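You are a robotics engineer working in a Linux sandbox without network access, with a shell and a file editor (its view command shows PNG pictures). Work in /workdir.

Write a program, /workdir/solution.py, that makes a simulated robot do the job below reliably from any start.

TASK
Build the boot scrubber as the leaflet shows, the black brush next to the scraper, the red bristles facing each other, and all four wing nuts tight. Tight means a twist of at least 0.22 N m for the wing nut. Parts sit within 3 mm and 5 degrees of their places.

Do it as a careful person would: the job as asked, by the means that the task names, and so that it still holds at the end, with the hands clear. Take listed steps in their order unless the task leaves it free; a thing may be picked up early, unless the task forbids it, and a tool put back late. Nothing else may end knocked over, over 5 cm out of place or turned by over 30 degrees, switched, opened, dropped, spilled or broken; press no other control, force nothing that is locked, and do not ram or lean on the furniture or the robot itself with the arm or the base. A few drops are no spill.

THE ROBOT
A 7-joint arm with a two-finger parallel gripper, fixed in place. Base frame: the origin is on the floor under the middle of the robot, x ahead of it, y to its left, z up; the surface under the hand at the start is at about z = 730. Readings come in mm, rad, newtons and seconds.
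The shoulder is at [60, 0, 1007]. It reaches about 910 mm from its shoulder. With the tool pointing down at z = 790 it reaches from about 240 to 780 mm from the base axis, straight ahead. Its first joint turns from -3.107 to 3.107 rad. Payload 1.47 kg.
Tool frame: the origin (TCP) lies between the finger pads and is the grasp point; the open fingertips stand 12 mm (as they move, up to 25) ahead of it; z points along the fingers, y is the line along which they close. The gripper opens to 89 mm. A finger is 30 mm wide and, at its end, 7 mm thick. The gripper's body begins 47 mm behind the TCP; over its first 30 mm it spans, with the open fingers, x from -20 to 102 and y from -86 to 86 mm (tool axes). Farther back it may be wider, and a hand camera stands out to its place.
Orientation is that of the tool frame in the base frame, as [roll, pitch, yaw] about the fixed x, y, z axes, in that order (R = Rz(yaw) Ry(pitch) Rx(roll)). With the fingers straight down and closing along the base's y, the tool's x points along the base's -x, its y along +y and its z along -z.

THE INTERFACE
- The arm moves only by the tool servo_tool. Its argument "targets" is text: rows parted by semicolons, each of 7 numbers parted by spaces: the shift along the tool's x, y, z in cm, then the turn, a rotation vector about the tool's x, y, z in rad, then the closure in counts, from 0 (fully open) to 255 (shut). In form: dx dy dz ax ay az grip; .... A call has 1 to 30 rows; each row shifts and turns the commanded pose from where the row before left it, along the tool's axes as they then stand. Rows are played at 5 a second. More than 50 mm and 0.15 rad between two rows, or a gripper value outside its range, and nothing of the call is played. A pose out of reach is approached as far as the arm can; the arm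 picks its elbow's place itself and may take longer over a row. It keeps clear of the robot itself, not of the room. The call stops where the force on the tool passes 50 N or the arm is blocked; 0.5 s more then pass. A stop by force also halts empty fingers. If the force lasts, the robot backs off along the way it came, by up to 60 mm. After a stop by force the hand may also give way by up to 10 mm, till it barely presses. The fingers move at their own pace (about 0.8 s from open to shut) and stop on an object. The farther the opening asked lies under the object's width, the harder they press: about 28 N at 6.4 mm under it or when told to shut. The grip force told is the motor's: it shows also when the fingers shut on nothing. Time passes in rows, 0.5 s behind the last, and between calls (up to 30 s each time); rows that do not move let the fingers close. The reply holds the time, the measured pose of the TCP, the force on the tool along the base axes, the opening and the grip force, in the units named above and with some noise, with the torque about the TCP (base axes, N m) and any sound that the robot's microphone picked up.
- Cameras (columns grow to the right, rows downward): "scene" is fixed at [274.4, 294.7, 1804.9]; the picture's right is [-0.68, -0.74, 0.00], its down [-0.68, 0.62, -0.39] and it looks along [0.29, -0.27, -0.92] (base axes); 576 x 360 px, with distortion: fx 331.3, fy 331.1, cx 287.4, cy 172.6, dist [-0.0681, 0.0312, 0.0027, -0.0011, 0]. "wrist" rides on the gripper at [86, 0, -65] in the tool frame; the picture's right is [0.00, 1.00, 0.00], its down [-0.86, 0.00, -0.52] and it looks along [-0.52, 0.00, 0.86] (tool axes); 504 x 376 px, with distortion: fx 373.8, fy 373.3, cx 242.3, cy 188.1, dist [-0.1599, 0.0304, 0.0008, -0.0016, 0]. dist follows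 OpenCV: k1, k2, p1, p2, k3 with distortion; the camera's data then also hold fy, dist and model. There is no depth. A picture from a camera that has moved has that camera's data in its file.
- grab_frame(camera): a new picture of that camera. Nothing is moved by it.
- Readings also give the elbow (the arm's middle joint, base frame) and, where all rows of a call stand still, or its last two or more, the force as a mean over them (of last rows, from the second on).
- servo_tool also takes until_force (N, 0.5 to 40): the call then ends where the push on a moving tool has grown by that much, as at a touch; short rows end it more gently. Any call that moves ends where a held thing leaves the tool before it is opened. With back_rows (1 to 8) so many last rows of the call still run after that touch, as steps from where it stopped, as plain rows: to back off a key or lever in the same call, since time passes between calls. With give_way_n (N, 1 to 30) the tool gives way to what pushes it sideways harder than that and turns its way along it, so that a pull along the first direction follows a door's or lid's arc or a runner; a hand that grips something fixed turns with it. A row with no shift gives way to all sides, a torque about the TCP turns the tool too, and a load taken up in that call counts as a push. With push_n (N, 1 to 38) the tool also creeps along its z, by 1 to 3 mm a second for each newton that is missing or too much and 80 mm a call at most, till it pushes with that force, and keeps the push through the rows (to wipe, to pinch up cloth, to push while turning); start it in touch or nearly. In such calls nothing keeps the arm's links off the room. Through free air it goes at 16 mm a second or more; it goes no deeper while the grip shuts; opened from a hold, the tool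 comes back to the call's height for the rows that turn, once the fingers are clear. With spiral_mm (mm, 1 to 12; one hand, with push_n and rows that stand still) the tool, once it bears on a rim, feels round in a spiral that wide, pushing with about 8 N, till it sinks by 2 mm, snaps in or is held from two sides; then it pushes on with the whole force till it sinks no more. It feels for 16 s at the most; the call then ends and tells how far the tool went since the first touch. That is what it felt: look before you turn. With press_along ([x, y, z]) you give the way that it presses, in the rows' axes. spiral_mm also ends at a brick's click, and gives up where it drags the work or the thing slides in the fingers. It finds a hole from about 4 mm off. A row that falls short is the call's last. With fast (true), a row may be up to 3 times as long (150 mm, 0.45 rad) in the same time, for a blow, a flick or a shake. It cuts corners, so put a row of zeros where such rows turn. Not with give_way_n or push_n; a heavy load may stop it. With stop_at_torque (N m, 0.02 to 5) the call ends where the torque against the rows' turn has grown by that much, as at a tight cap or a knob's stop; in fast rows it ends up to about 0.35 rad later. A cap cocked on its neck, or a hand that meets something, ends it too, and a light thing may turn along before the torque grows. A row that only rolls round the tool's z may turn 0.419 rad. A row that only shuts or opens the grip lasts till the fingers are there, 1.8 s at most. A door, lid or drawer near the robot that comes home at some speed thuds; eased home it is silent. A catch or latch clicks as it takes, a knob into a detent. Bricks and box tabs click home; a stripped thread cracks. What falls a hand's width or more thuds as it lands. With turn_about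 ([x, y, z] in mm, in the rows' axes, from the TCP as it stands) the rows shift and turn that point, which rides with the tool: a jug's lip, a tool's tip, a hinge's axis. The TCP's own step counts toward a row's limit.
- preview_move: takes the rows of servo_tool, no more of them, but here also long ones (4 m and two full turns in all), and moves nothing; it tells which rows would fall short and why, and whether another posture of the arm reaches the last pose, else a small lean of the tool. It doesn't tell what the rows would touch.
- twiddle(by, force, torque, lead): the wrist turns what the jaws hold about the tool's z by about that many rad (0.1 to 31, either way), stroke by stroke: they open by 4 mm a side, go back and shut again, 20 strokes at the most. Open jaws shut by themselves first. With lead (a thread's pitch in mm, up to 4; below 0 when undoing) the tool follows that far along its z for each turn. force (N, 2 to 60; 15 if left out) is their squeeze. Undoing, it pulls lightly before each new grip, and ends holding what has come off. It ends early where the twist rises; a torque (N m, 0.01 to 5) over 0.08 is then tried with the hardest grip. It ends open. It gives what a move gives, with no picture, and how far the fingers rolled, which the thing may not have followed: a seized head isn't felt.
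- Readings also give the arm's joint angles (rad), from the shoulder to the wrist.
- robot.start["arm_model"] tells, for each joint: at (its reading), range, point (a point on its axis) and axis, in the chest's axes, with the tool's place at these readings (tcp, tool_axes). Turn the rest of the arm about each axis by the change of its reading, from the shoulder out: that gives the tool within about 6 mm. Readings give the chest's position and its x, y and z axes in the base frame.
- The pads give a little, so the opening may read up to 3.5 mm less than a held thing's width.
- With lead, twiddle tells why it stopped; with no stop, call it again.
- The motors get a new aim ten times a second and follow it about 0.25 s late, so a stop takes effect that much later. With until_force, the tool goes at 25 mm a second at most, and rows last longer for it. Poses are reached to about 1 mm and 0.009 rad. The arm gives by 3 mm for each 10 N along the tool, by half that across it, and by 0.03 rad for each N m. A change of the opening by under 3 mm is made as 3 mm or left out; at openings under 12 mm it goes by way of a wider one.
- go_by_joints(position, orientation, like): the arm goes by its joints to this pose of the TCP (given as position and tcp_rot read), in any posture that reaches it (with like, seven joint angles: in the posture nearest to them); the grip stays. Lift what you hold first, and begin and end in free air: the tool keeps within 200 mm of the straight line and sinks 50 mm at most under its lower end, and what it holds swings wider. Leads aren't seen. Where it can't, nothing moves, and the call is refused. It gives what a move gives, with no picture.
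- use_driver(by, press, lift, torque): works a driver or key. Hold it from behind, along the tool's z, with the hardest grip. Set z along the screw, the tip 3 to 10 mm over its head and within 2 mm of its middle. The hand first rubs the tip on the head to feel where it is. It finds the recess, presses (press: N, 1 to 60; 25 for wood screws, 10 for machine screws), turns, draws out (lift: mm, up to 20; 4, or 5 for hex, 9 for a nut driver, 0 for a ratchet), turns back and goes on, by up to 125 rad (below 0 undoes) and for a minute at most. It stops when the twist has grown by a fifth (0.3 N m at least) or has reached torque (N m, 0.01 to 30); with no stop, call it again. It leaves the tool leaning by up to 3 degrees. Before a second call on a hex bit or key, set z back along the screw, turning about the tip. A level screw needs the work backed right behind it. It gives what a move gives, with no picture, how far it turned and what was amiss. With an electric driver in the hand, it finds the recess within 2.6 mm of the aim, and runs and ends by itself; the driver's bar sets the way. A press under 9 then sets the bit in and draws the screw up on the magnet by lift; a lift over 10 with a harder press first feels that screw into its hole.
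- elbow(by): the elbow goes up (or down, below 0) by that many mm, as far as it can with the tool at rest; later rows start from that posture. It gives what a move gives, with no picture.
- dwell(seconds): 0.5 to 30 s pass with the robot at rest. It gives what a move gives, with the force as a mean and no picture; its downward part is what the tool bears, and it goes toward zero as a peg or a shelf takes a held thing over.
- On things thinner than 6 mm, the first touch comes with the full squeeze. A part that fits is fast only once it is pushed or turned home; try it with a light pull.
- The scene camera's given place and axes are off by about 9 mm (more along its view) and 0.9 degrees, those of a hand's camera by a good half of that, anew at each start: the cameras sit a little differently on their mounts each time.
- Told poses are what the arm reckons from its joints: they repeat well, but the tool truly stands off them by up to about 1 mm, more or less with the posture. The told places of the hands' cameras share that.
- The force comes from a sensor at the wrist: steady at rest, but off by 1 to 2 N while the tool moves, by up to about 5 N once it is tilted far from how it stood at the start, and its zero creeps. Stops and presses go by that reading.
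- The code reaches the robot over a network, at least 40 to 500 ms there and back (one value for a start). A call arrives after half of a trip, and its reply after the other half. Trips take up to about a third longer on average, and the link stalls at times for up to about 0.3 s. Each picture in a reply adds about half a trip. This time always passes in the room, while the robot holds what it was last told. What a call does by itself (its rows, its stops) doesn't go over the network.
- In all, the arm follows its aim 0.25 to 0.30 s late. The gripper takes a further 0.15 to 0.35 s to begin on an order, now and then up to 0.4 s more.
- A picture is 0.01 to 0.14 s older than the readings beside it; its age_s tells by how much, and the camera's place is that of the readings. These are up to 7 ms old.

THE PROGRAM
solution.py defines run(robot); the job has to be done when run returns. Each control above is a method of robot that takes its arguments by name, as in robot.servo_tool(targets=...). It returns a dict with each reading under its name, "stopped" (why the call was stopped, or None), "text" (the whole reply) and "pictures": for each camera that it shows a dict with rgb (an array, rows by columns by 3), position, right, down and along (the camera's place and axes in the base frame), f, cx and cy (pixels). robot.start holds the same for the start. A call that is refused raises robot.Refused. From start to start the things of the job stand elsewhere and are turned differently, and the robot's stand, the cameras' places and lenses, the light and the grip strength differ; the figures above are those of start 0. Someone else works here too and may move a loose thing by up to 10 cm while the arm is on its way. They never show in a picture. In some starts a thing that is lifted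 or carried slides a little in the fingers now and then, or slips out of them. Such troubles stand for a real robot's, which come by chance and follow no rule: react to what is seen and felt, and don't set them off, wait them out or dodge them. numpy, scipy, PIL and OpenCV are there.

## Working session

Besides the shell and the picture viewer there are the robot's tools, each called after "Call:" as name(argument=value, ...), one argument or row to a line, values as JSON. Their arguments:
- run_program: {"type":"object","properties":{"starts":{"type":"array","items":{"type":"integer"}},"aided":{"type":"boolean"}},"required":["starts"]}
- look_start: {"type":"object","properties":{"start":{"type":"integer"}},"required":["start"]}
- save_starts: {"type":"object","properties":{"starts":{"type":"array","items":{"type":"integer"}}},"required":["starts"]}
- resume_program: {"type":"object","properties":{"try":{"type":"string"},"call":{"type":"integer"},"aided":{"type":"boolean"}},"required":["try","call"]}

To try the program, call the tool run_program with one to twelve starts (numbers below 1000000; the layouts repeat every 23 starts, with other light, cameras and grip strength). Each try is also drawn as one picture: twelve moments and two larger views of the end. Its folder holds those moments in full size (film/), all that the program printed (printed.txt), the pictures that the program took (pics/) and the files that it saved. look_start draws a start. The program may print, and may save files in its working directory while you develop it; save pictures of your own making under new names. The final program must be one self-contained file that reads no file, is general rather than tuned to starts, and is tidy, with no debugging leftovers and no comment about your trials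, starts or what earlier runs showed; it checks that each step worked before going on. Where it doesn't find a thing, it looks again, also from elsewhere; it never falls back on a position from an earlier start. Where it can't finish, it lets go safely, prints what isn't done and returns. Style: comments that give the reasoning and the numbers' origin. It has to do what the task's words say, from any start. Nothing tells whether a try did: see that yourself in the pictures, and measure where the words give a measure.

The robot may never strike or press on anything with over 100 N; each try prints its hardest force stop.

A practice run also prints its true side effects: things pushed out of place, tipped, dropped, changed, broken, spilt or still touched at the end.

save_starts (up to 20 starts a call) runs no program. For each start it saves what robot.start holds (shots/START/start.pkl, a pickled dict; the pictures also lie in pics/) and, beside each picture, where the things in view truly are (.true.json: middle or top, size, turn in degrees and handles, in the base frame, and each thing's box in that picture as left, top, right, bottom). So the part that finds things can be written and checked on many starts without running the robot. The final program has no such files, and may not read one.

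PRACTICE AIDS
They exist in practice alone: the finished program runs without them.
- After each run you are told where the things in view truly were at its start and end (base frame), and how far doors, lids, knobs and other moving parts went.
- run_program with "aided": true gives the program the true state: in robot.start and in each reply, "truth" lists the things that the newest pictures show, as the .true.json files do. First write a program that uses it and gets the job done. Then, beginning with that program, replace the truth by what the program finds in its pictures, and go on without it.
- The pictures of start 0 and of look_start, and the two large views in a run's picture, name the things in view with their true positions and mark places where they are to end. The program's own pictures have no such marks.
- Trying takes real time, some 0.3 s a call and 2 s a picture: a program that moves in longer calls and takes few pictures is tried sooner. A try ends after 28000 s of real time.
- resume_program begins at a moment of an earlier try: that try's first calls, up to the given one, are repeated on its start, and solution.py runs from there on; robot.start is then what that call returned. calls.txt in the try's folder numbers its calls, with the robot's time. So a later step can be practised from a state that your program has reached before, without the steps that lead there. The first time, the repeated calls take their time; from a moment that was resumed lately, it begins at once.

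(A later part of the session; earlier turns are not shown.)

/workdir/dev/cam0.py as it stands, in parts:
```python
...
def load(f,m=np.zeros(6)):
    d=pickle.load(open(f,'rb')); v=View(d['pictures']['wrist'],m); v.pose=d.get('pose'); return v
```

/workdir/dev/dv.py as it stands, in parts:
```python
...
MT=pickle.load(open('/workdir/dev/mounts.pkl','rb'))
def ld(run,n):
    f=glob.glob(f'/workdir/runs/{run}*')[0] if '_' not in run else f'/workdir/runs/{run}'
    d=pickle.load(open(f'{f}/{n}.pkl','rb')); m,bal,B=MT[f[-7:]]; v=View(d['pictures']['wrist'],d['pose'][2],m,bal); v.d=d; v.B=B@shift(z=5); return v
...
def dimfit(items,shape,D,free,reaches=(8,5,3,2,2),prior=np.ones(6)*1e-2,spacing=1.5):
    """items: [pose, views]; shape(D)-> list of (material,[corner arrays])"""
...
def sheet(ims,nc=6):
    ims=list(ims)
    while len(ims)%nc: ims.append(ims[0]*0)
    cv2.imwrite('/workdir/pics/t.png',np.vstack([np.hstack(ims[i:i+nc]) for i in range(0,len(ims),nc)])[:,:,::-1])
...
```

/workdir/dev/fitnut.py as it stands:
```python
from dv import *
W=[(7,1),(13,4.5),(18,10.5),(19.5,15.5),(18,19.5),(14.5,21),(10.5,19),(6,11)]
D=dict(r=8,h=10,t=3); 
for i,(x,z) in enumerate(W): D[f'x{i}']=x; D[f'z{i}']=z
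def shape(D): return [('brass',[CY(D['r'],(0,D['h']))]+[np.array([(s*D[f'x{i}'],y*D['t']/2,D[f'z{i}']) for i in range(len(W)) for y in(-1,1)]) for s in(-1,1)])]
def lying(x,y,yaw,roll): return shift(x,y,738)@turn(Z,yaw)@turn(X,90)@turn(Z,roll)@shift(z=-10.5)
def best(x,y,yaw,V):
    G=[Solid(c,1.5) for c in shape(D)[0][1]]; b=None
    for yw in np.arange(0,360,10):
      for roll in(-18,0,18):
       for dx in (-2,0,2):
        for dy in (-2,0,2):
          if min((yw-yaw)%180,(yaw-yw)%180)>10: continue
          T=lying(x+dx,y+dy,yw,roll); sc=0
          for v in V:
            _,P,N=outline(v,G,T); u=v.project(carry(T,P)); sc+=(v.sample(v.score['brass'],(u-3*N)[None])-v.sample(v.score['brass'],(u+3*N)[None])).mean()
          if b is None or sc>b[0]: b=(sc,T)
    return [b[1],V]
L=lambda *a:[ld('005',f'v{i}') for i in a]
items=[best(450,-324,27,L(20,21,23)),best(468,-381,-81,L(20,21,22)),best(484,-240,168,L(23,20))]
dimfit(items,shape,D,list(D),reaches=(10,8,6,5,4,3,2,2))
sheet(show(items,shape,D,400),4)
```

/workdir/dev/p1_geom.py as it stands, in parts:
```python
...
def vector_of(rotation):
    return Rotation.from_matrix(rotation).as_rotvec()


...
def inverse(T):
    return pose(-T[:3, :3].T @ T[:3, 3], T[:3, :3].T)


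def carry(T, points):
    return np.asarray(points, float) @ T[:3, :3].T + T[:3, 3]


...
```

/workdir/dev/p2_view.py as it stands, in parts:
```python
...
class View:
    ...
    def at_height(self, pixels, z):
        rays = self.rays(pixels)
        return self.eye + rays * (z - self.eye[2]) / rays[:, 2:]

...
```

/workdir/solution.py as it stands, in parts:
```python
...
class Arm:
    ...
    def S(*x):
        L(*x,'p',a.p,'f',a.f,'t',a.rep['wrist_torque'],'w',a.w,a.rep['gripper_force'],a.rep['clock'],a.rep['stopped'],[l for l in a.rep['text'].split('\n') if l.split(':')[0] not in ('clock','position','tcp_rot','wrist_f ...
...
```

View /workdir/pics/t.png

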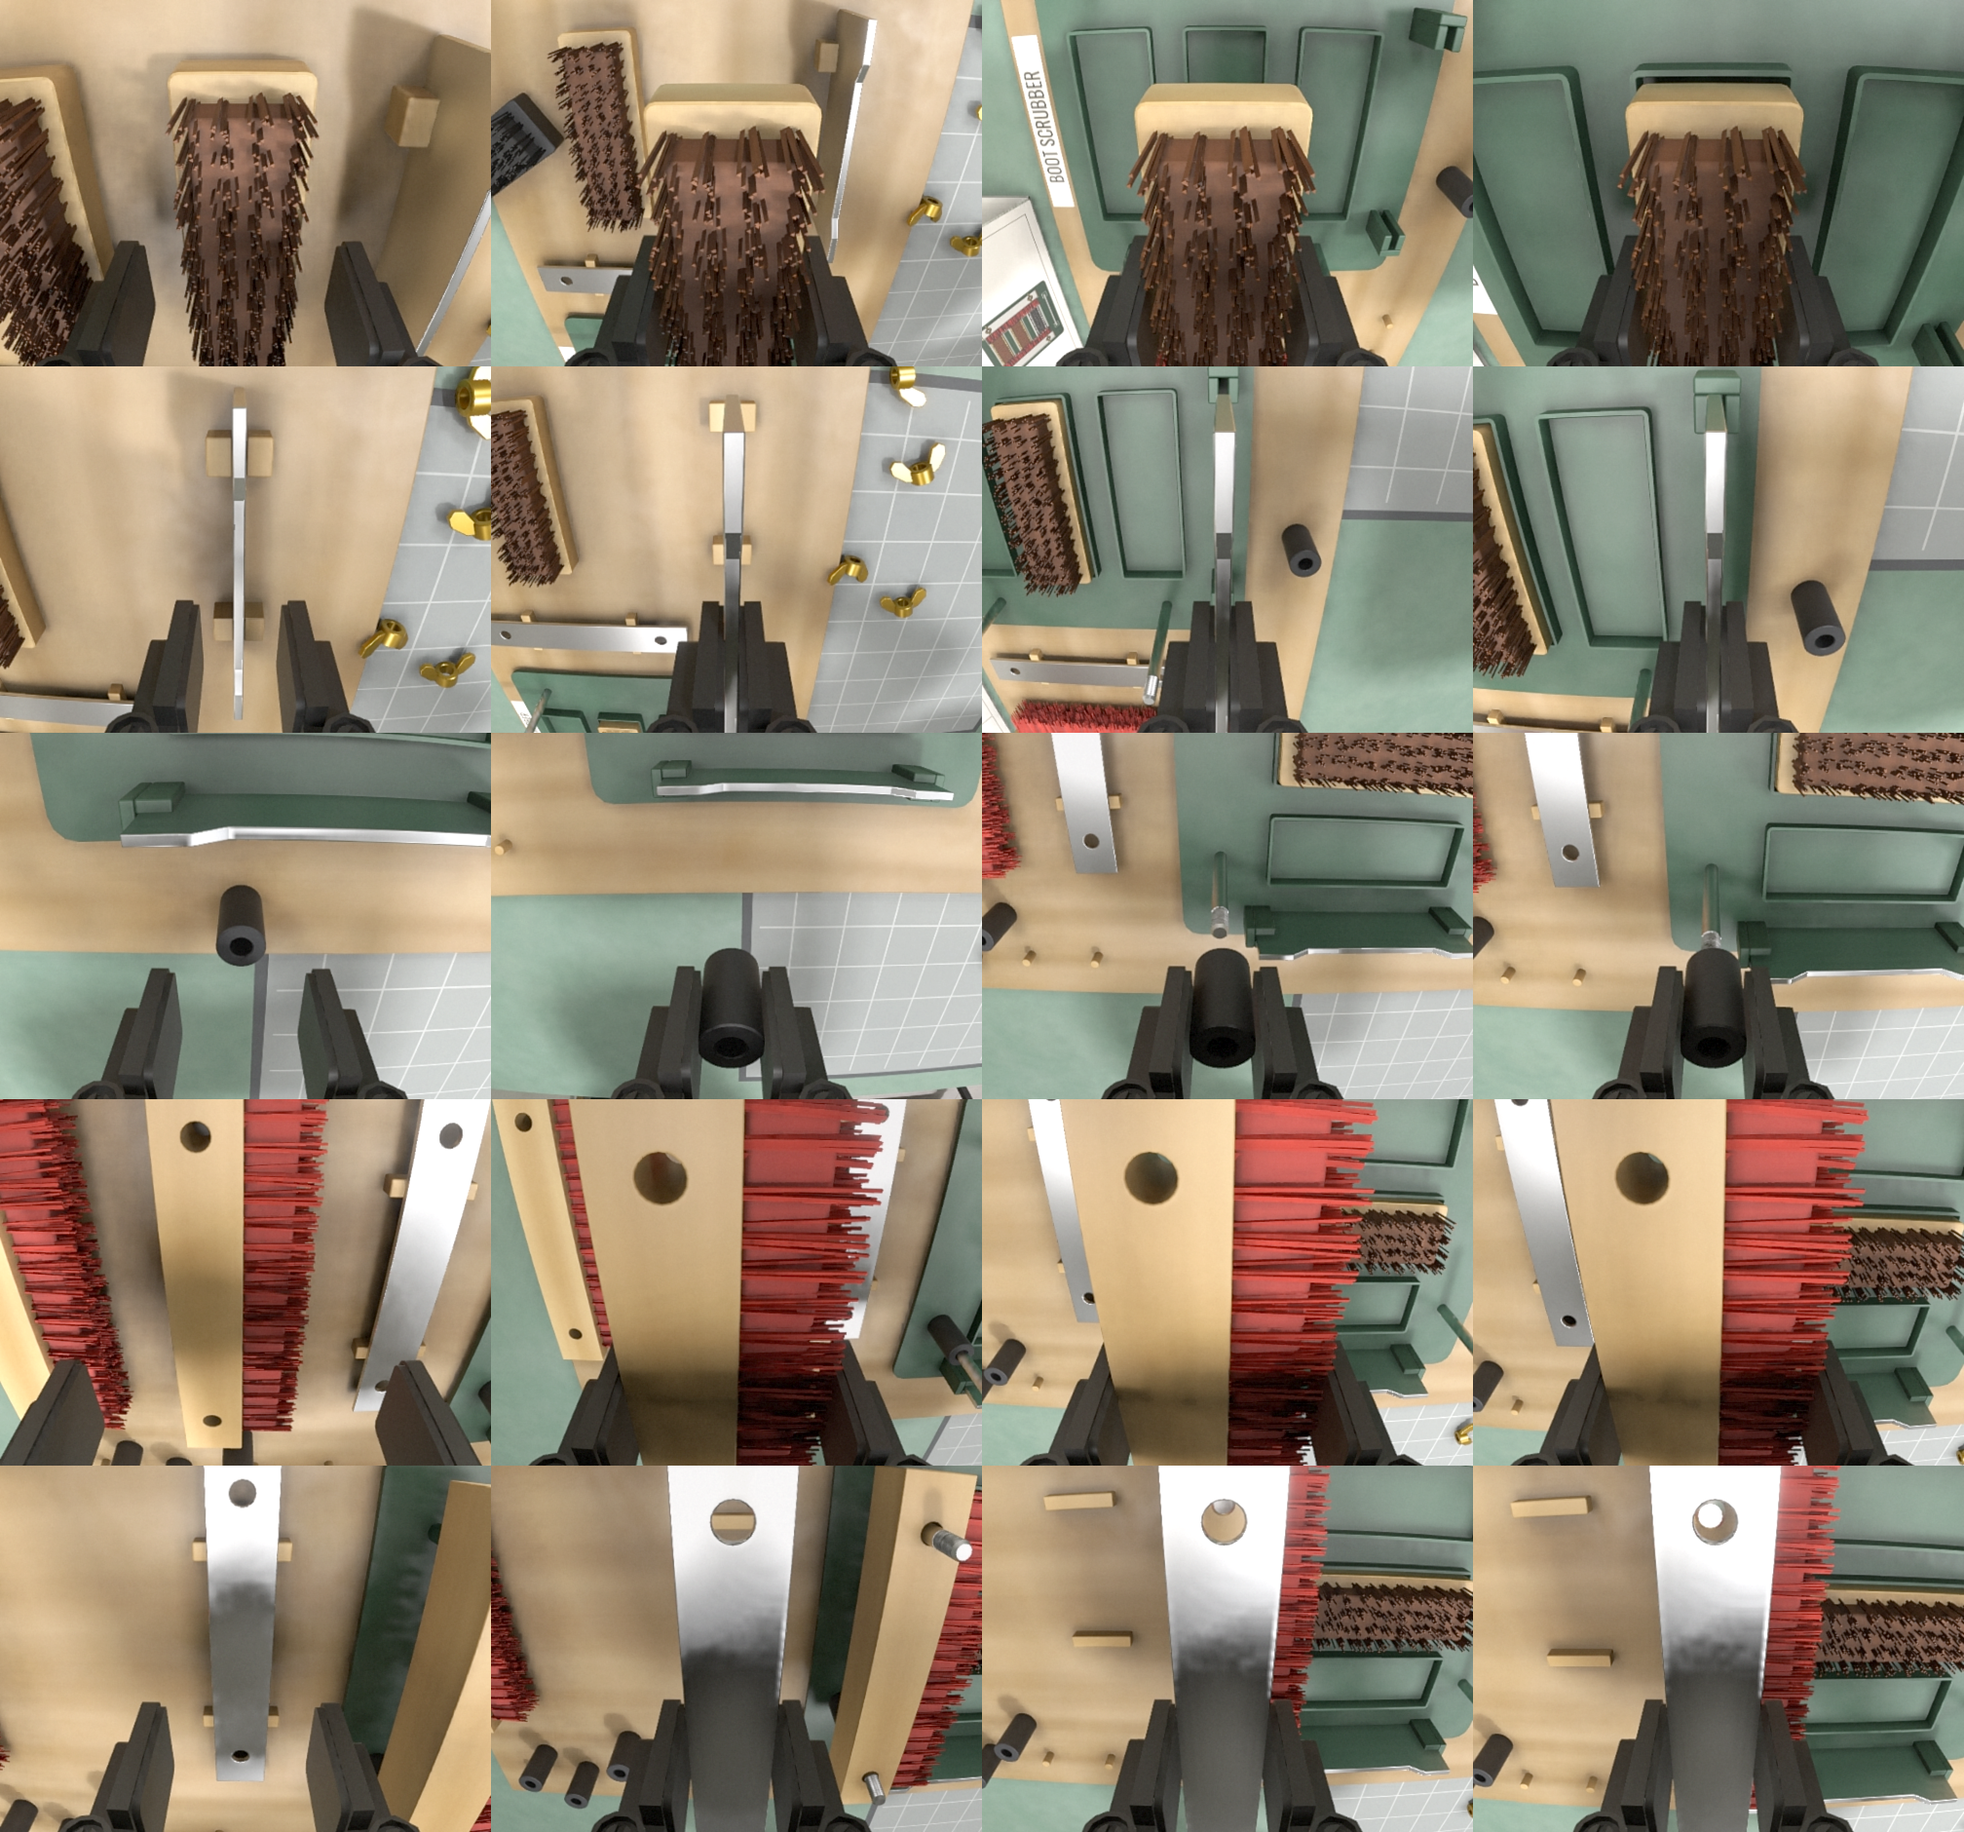

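```bash
cd /workdir/dev
python3 - <<'E'
import re
s=open('fitnut.py').read()
s=s.replace("W=[(7,1),(13,4.5),(18,10.5),(19.5,15.5),(18,19.5),(14.5,21),(10.5,19),(6,11)]","W=[(7,1),(13,5.2),(18.6,12),(19.5,17),(16.3,20.8),(11.5,19),(7,10.4)]")
s=s.replace("items=[best(450,-324,27,L(20,21,23)),best(468,-381,-81,L(20,21,22)),best(484,-240,168,L(23,20))]","items=[best(450,-324,27,L(20,21,23)+[ld('010','s0')]),best(484,-240,168,L(23,20)+[ld('010','s0')]),best(433,-209,16,L(23)+[ld('010','s0')])]")
s=s.replace("dimfit(items,shape,D,list(D)","dimfit(items,shape,D,[k for k in D if k!='t']").replace("400),4)","380),5)")
open('fitnut.py','w').write(s)
E
python3 fitnut.py
```

```text
{'r': 8.26, 'h': 8.91, 't': 3.0, 'x0': 6.36, 'z0': 1.44, 'x1': 12.07, 'z1': 3.89, 'x2': 18.45, 'z2': 11.35, 'x3': 18.85, 'z3': 17.61, 'x4': 15.61, 'z4': 20.13, 'x5': 11.56, 'z5': 18.64, 'x6': 7.24, 'z6': 9.73} med 0.30448965816383544
   [ 441.62 -314.29  734.91] x [0.89 0.46 0.  ] z [ 0.46 -0.89  0.06]
   [ 481.83 -249.63  738.11] x [-0.9   0.21 -0.37] z [0.19 0.98 0.1 ]
   [ 428.63 -198.9   738.16] x [ 0.96  0.28 -0.02] z [ 0.28 -0.96  0.02]
```

View /workdir/pics/t.png

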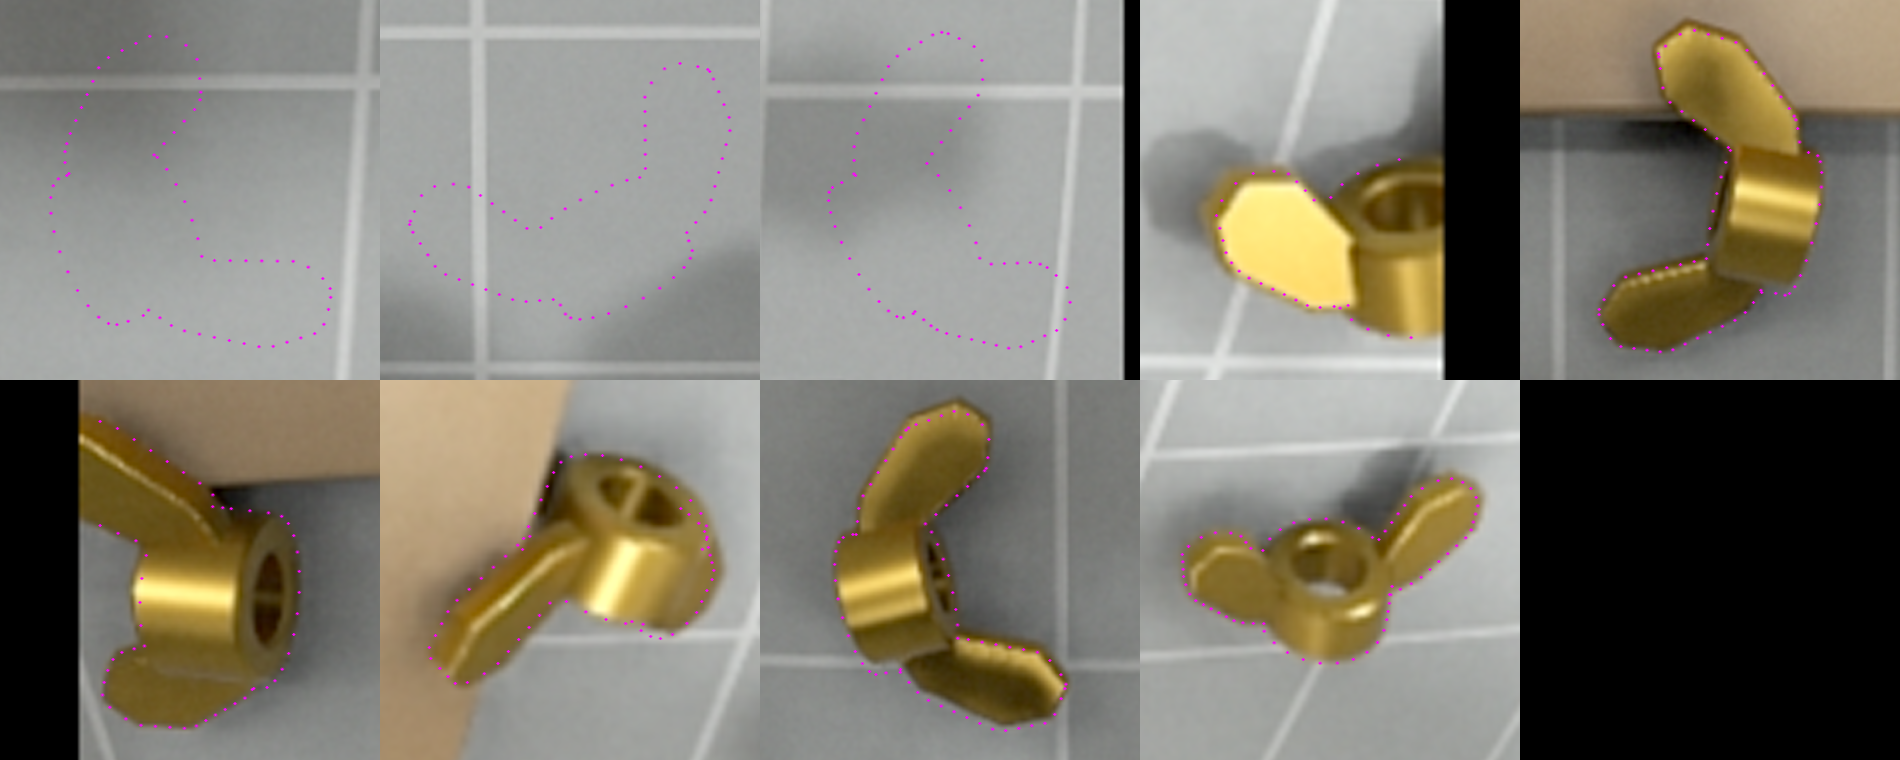

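```bash
cd /workdir/dev && python3 - <<'E'
from dv import *
def st(v,x,y,r=4):
    c=np.median(v.rgb[y-r:y+r,x-r:x+r].reshape(-1,3),0); return f'{c.round()} g/r {c[1]/c[0]:.2f} b/g {c[2]/c[1]:.2f}'
for run,n,pts in (('005','v27',[(270,160),(200,20),(100,250),(270,205),(270,280)]),('005','v25',[(60,260),(135,205),(230,100),(205,305)]),('010','r2',[(190,160),(180,300),(170,30),(300,100),(30,30)]),('010','r0',[(205,150),(130,150),(280,150)]),('010','b3',[(250,115),(250,97),(250,155),(250,70),(60,50)]),('010','s3',[(250,110),(250,55),(250,185),(250,220),(320,100)]),('010','p3',[(250,120),(250,230),(250,330),(120,100)]),('010','t3',[(248,270),(190,330),(248,150)]),('010','b0',[(250,90),(250,71),(350,200),(400,50),(470,150)])):
    v=ld(run,n); print(n,*[st(v,*p) for p in pts],sep='\n    ')
print({k:m[1] for k,m in MT.items()})
o=[]
for s in (1,3,5,7,8,15):
    for n in 'o0 o1 o2 o3 o4 o5 o6'.split():
        v=ld(f'008_start{s}',n); o.append(vector_of(v.tool[:3,:3].T@v.d['pose'][1])*1e3)
    print(s,np.mean(o[-7:],0),np.std(o[-7:],0))
ims=[]
for s,n in ((1,'o1'),(3,'o5'),(7,'o1'),(8,'o1'),(8,'o5'),(15,'o5')):
    v=ld(f'008_start{s}',n); S=v.score
    ims+=[v.rgb.clip(0,255).astype(np.uint8),(np.dstack([S['red'],S['brass'],S['black']])*255).astype(np.uint8),(np.dstack([S['brown'],S['green']*.5,S['steel']])*255).astype(np.uint8)]
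sheet([cv2.resize(i,(336,250),interpolation=cv2.INTER_AREA) for i in ims],6)
E
```

```text
v27
    [193. 157. 107.] g/r 0.81 b/g 0.68
    [188. 152. 100.] g/r 0.81 b/g 0.66
    [183. 159. 131.] g/r 0.87 b/g 0.82
    [152.  57.  51.] g/r 0.37 b/g 0.90
    [273. 271. 270.] g/r 0.99 b/g 1.00
v25
    [164. 127.  78.] g/r 0.78 b/g 0.61
    [60. 42. 20.] g/r 0.71 b/g 0.48
    [153. 123.  81.] g/r 0.80 b/g 0.66
    [80. 52. 30.] g/r 0.65 b/g 0.58
r2
    [184. 148. 100.] g/r 0.81 b/g 0.67
    [43. 33. 15.] g/r 0.75 b/g 0.45
    [193. 160. 121.] g/r 0.83 b/g 0.75
    [109.  22.  16.] g/r 0.20 b/g 0.72
    [61. 41. 17.] g/r 0.68 b/g 0.41
r0
    [162. 124.  73.] g/r 0.77 b/g 0.59
    [101.  81.  61.] g/r 0.80 b/g 0.75
    [148.  45.  37.] g/r 0.30 b/g 0.83
b3
    [247. 207. 151.] g/r 0.84 b/g 0.73
    [186. 155.  98.] g/r 0.83 b/g 0.63
    [91. 57. 38.] g/r 0.62 b/g 0.68
    [48. 69. 53.] g/r 1.42 b/g 0.77
    [186. 160. 124.] g/r 0.86 b/g 0.77
s3
    [242. 240. 240.] g/r 0.99 b/g 1.00
    [115. 110.  83.] g/r 0.95 b/g 0.76
    [59. 59. 54.] g/r 1.00 b/g 0.92
    [81. 80. 77.] g/r 0.98 b/g 0.97
    [145. 119.  87.] g/r 0.82 b/g 0.73
p3
    [226. 227. 226.] g/r 1.00 b/g 1.00
    [50. 48. 44.] g/r 0.97 b/g 0.91
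    [70. 68. 62.] g/r 0.97 b/g 0.92
    [147. 121.  90.] g/r 0.82 b/g 0.75
t3
    [30. 29. 25.] g/r 0.97 b/g 0.84
    [41. 39. 33.] g/r 0.94 b/g 0.84
    [43. 61. 47.] g/r 1.40 b/g 0.78
b0
    [193. 161. 119.] g/r 0.83 b/g 0.74
    [159. 121.  73.] g/r 0.76 b/g 0.61
    [81. 65. 44.] g/r 0.80 b/g 0.68
    [136. 111.  83.] g/r 0.82 b/g 0.75
    [112.  88.  55.] g/r 0.78 b/g 0.63
{'_start1': array([0.96, 0.95, 0.97]), 'start15': array([1.08, 1.1 , 1.14]), '_start3': array([0.94, 0.93, 0.94]), '_start5': array([1.03, 1.09, 1.13]), '_start7': array([0.82, 0.83, 0.86]), '_start8': array([1.01, 0.99, 1.  ]), '_start0': array([1.09, 1.09, 1.13])}
1 [-0.35  1.9   0.46] [1.65 1.23 1.21]
3 [ 0.48  3.54 -1.36] [0.48 1.47 1.41]
5 [-0.51  1.23 -0.12] [0.94 0.69 0.62]
7 [-0.8   0.85 -0.63] [2.62 0.98 2.28]
8 [-0.47 -0.05  0.43] [1.02 1.23 0.84]
15 [ 0.94  0.99 -2.33] [0.67 1.69 1.43]
```

View /workdir/pics/t.png

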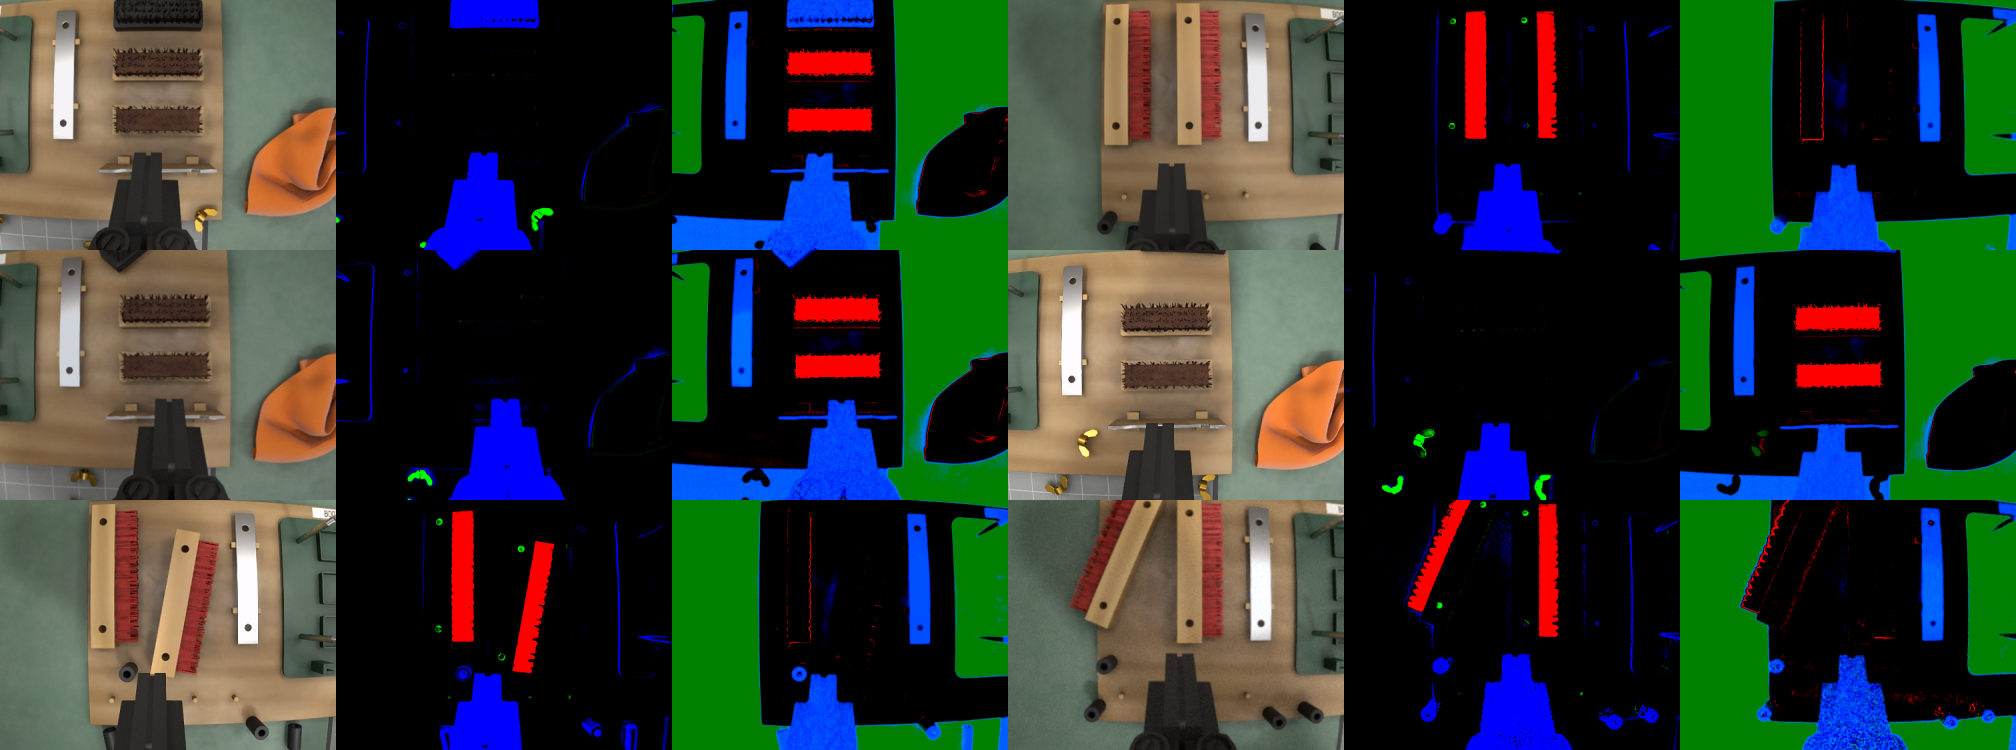

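```bash
cd /workdir/dev && python3 - <<'E'
from dv import *
v=ld('005','v24'); print(carry(inverse(v.B),v.at_height([(137,208),(328,208),(420,208)],750)),carry(inverse(v.B),v.at_height([(137,208),(328,208),(420,208)],753)))
v=ld('005','v25'); print(carry(inverse(v.B),v.at_height([(230,93),(323,243)],750)),carry(inverse(v.B),v.at_height([(230,93),(323,243)],753)))
v=ld('005','v25'); print('board corner',carry(inverse(v.B),v.at_height([(392,250)],741)))
v=ld('005','v18'); print('board corner',carry(inverse(v.B),v.at_height([(458,198)],741)))
import json
for s in range(23):
    seen=[]
    for f in glob.glob(f'../shots/{s}/pics/*.true.json'):
        d=json.load(open(f)); d=d if isinstance(d,list) else d.get('things',d)
        seen+=d
    if s==0: print(seen[0])
    g=lambda n:sorted({(tuple(t['centre']),t.get('turn'),t.get('tilt')) for t in seen if n in t['name']})
    print(s,'black',g('black'),'side',g('side'),'scr',g('scraper'),'leaf',g('leaflet'))
E
```

```text
[[-140.83  354.62    1.83]
 [-140.02  242.77    1.83]
 [-140.03  186.18    1.83]] [[-138.77  353.55    4.83]
 [-137.98  243.57    4.83]
 [-137.98  187.93    4.83]]
[[-139.51  242.33    1.83]
 [-140.78  352.37    1.83]] [[-140.07  241.62    4.83]
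 [-141.32  349.82    4.83]]
board corner [[-177.79  390.16   -7.17]]
board corner [[ 138.36 -387.99   -7.17]]
{'name': 'black sole brush', 'centre': [802.0, -286.0, 760.0], 'size': [120.0, 40.0, 38.0], 'yaw': 32.0, 'tilt': 0, 'foot_top_z': [741.0, 779.0], 'box': [194, 310, 267, 380]}
0 black [((802.0, -286.0, 760.0), None, 0)] side [((698.0, 245.0, 758.0), None, 0), ((698.0, 337.0, 758.0), None, 0)] scr [((573.0, -309.0, 766.0), None, 0)] leaf []
1 black [((778.0, -359.0, 760.0), None, 0)] side [((698.0, 288.0, 758.0), None, 0), ((726.0, 206.0, 758.0), None, 0)] scr [((573.0, -359.0, 766.0), None, 0)] leaf []
2 black [((778.0, -259.0, 760.0), None, 0)] side [((698.0, 295.0, 758.0), None, 0), ((698.0, 387.0, 758.0), None, 0)] scr [((573.0, -259.0, 766.0), None, 0)] leaf []
3 black [((778.0, -409.0, 760.0), None, 0)] side [((698.0, 146.0, 758.0), None, 0), ((698.0, 238.0, 758.0), None, 0)] scr [((573.0, -409.0, 766.0), None, 0)] leaf []
4 black [((778.0, -409.0, 760.0), None, 0)] side [((698.0, 146.0, 758.0), None, 0), ((698.0, 238.0, 758.0), None, 0)] scr [((573.0, -409.0, 766.0), None, 0)] leaf []
5 black [((789.0, -338.0, 760.0), None, 0)] side [((698.0, 196.0, 758.0), None, 0), ((698.0, 288.0, 758.0), None, 0)] scr [((573.0, -359.0, 766.0), None, 0)] leaf []
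6 black [((779.0, -393.0, 760.0), None, 0)] side [((698.0, 196.0, 758.0), None, 0), ((698.0, 288.0, 758.0), None, 0)] scr [((573.0, -359.0, 766.0), None, 0)] leaf []
7 black [((820.0, -226.0, 759.0), None, 11)] side [((698.0, 296.0, 758.0), None, 0), ((698.0, 388.0, 758.0), None, 0)] scr [((573.0, -259.0, 766.0), None, 0)] leaf []
8 black [((831.0, -184.0, 755.0), None, 24)] side [((659.0, 398.0, 758.0), None, 0), ((698.0, 487.0, 758.0), None, 0)] scr [((573.0, -159.0, 766.0), None, 0)] leaf []
9 black [((799.0, -347.0, 760.0), None, 0)] side [((698.0, 246.0, 758.0), None, 0), ((698.0, 338.0, 758.0), None, 0)] scr [((573.0, -309.0, 766.0), None, 0)] leaf []
10 black [((790.0, -349.0, 760.0), None, 0)] side [((698.0, 196.0, 758.0), None, 0), ((718.0, 304.0, 758.0), None, 0)] scr [((573.0, -359.0, 766.0), None, 0)] leaf []
11 black [((778.0, -309.0, 760.0), None, 0)] side [((698.0, 246.0, 758.0), None, 0), ((698.0, 338.0, 758.0), None, 0)] scr [((573.0, -309.0, 766.0), None, 0)] leaf []
12 black [((812.0, -343.0, 760.0), None, 0)] side [((698.0, 196.0, 758.0), None, 0), ((707.0, 313.0, 758.0), None, 0)] scr [((573.0, -359.0, 766.0), None, 0)] leaf []
13 black [((764.0, -349.0, 760.0), None, 0)] side [((698.0, 196.0, 758.0), None, 0), ((698.0, 288.0, 758.0), None, 0)] scr [((573.0, -359.0, 766.0), None, 0)] leaf []
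14 black [((778.0, -259.0, 760.0), None, 0)] side [((698.0, 296.0, 758.0), None, 0), ((698.0, 388.0, 758.0), None, 0)] scr [((573.0, -259.0, 766.0), None, 0)] leaf []
15 black [((801.0, -343.0, 760.0), None, 0)] side [((698.0, 196.0, 758.0), None, 0), ((719.0, 300.0, 758.0), None, 0)] scr [((573.0, -359.0, 766.0), None, 0)] leaf []
16 black [((784.0, -338.0, 760.0), None, 0)] side [((698.0, 196.0, 758.0), None, 0), ((698.0, 288.0, 758.0), None, 0)] scr [((573.0, -359.0, 766.0), None, 0)] leaf []
17 black [((786.0, -341.0, 760.0), None, 0)] side [((656.0, 293.0, 758.0), None, 0), ((698.0, 195.0, 758.0), None, 0)] scr [((573.0, -359.0, 766.0), None, 0)] leaf []
18 black [((778.0, -359.0, 760.0), None, 0)] side [((698.0, 195.0, 758.0), None, 0), ((708.0, 307.0, 758.0), None, 0)] scr [((573.0, -359.0, 766.0), None, 0)] leaf []
19 black [((778.0, -359.0, 760.0), None, 0)] side [((698.0, 196.0, 758.0), None, 0), ((698.0, 288.0, 758.0), None, 0)] scr [((573.0, -359.0, 766.0), None, 0)] leaf []
20 black [((778.0, -309.0, 760.0), None, 0)] side [((698.0, 246.0, 758.0), None, 0), ((698.0, 338.0, 758.0), None, 0)] scr [((573.0, -309.0, 766.0), None, 0)] leaf []
21 black [((778.0, -309.0, 760.0), None, 0)] side [((698.0, 246.0, 758.0), None, 0), ((698.0, 338.0, 758.0), None, 0)] scr [((573.0, -309.0, 766.0), None, 0)] leaf []
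22 black [((787.0, -329.0, 760.0), None, 0)] side [((698.0, 195.0, 758.0), None, 0), ((698.0, 287.0, 758.0), None, 0)] scr [((573.0, -359.0, 766.0), None, 0)] leaf []
```

```bash
cd /workdir/dev && cat > truth.py <<'E'
import json,glob,numpy as np
def things(s):
    seen={}
    for f in glob.glob(f'/workdir/shots/{s}/pics/*.true.json'):
        d=json.load(open(f)); d=d if isinstance(d,list) else d.get('things',d)
        for t in d: seen[(t['name'],tuple(t['centre']))]=t
    return list(seen.values())
if __name__=='__main__':
  for s in range(23):
    T=things(s); b=[t for t in T if 'black' in t['name']][0]; x,y,_=b['centre']; az=np.degrees(np.arctan2(y,x-60))
    print(s,'black r %.0f yaw %s rel-radial %.0f'%(np.hypot(x-60,y),b['yaw'],(b['yaw']-az+90)%180-90),'| side',[(round(np.hypot(t['centre'][0]-60,t['centre'][1])),t['yaw']) for t in T if 'side' in t['name']],'| brown',[(round(np.hypot(t['centre'][0]-60,t['centre'][1])),t['yaw']) for t in T if 'brown' in t['name']],'| tubes lying',sum(t['tilt']>45 for t in T if 'tube' in t['name']),'| nut tilt',[t['tilt'] for t in T if 'nut' in t['name']])
E
python3 truth.py
```

```text
0 black r 795 yaw 32.0 rel-radial 53 | side [(722, -90.0), (683, -90.0)] | brown [(716, -90.0), (652, -90.0)] | tubes lying 0 | nut tilt [90, 86, 90, 90]
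1 black r 803 yaw -90.0 rel-radial -63 | side [(700, -90.0), (697, -90.0)] | brown [(739, -90.0), (677, -90.0)] | tubes lying 2 | nut tilt [90, 90, 90, 90]
2 black r 763 yaw -90.0 rel-radial -70 | side [(746, -90.0), (703, -90.0)] | brown [(696, -90.0), (630, -90.0)] | tubes lying 3 | nut tilt [90, 90, 90, 90]
3 black r 826 yaw -90.0 rel-radial -60 | side [(681, -90.0), (654, -90.0)] | brown [(765, -90.0), (705, -90.0)] | tubes lying 1 | nut tilt [90, 90, 90, 0]
4 black r 826 yaw -90.0 rel-radial -60 | side [(681, -90.0), (654, -90.0)] | brown [(762, 96.0), (705, -90.0)] | tubes lying 2 | nut tilt [90, 90, 71, 90]
5 black r 804 yaw -118.0 rel-radial 87 | side [(700, -90.0), (667, -90.0)] | brown [(739, -90.0), (677, -90.0)] | tubes lying 0 | nut tilt [90, 119, 90, 90]
6 black r 819 yaw -87.0 rel-radial -58 | side [(700, -90.0), (667, -90.0)] | brown [(739, -90.0), (677, -90.0)] | tubes lying 1 | nut tilt [90, 90, 90, 0]
7 black r 793 yaw 134.0 rel-radial -29 | side [(747, -90.0), (703, -90.0)] | brown [(696, -90.0), (630, -90.0)] | tubes lying 1 | nut tilt [90, 90, 90, 90]
8 black r 793 yaw -93.0 rel-radial -80 | side [(803, -90.0), (719, -101.0)] | brown [(665, -90.0), (596, -90.0)] | tubes lying 2 | nut tilt [90, 90, 155, 90]
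9 black r 816 yaw 53.0 rel-radial 78 | side [(722, -90.0), (684, -90.0)] | brown [(716, -90.0), (652, -90.0)] | tubes lying 1 | nut tilt [90, 90, 90, 0]
10 black r 809 yaw 64.0 rel-radial 90 | side [(725, 90.0), (667, -90.0)] | brown [(739, -90.0), (677, -90.0)] | tubes lying 0 | nut tilt [90, 90, 90, 90]
11 black r 782 yaw -90.0 rel-radial -67 | side [(722, -90.0), (684, -90.0)] | brown [(716, -90.0), (652, -90.0)] | tubes lying 1 | nut tilt [90, 90, 90, 90]
12 black r 827 yaw -89.0 rel-radial -64 | side [(719, -97.0), (667, -90.0)] | brown [(739, -90.0), (677, -90.0)] | tubes lying 1 | nut tilt [90, 90, 0, 88]
13 black r 786 yaw -85.0 rel-radial -59 | side [(700, -90.0), (667, -90.0)] | brown [(739, -90.0), (677, -90.0)] | tubes lying 2 | nut tilt [90, 90, 90, 90]
14 black r 763 yaw -90.0 rel-radial -70 | side [(747, -90.0), (703, -90.0)] | brown [(696, -90.0), (630, -90.0)] | tubes lying 1 | nut tilt [90, 90, 90, 90]
15 black r 817 yaw -2.0 rel-radial 23 | side [(724, 68.0), (667, -90.0)] | brown [(739, -90.0), (677, -90.0)] | tubes lying 0 | nut tilt [90, 90, 90, 88]
16 black r 799 yaw 118.0 rel-radial -37 | side [(700, -90.0), (667, -90.0)] | brown [(739, -90.0), (677, -90.0)] | tubes lying 0 | nut tilt [79, 90, 90, 90]
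17 black r 802 yaw -60.0 rel-radial -35 | side [(664, -84.0), (667, -90.0)] | brown [(739, -90.0), (677, -90.0)] | tubes lying 1 | nut tilt [90, 90, 90, 84]
18 black r 803 yaw -90.0 rel-radial -63 | side [(717, 108.0), (667, -90.0)] | brown [(739, -90.0), (654, 98.0)] | tubes lying 0 | nut tilt [90, 90, 0, 90]
19 black r 803 yaw -90.0 rel-radial -63 | side [(700, -90.0), (667, -90.0)] | brown [(739, -90.0), (677, -90.0)] | tubes lying 2 | nut tilt [90, 90, 90, 90]
20 black r 782 yaw -90.0 rel-radial -67 | side [(722, -90.0), (684, -90.0)] | brown [(716, -90.0), (652, -90.0)] | tubes lying 1 | nut tilt [90, 0, 90, 90]
21 black r 782 yaw -90.0 rel-radial -67 | side [(722, -90.0), (684, -90.0)] | brown [(716, -90.0), (652, -90.0)] | tubes lying 0 | nut tilt [90, 90, 90, 90]
22 black r 798 yaw 93.0 rel-radial -63 | side [(700, -90.0), (667, -90.0)] | brown [(739, -90.0), (677, -90.0)] | tubes lying 1 | nut tilt [90, 90, 90, 90]
```

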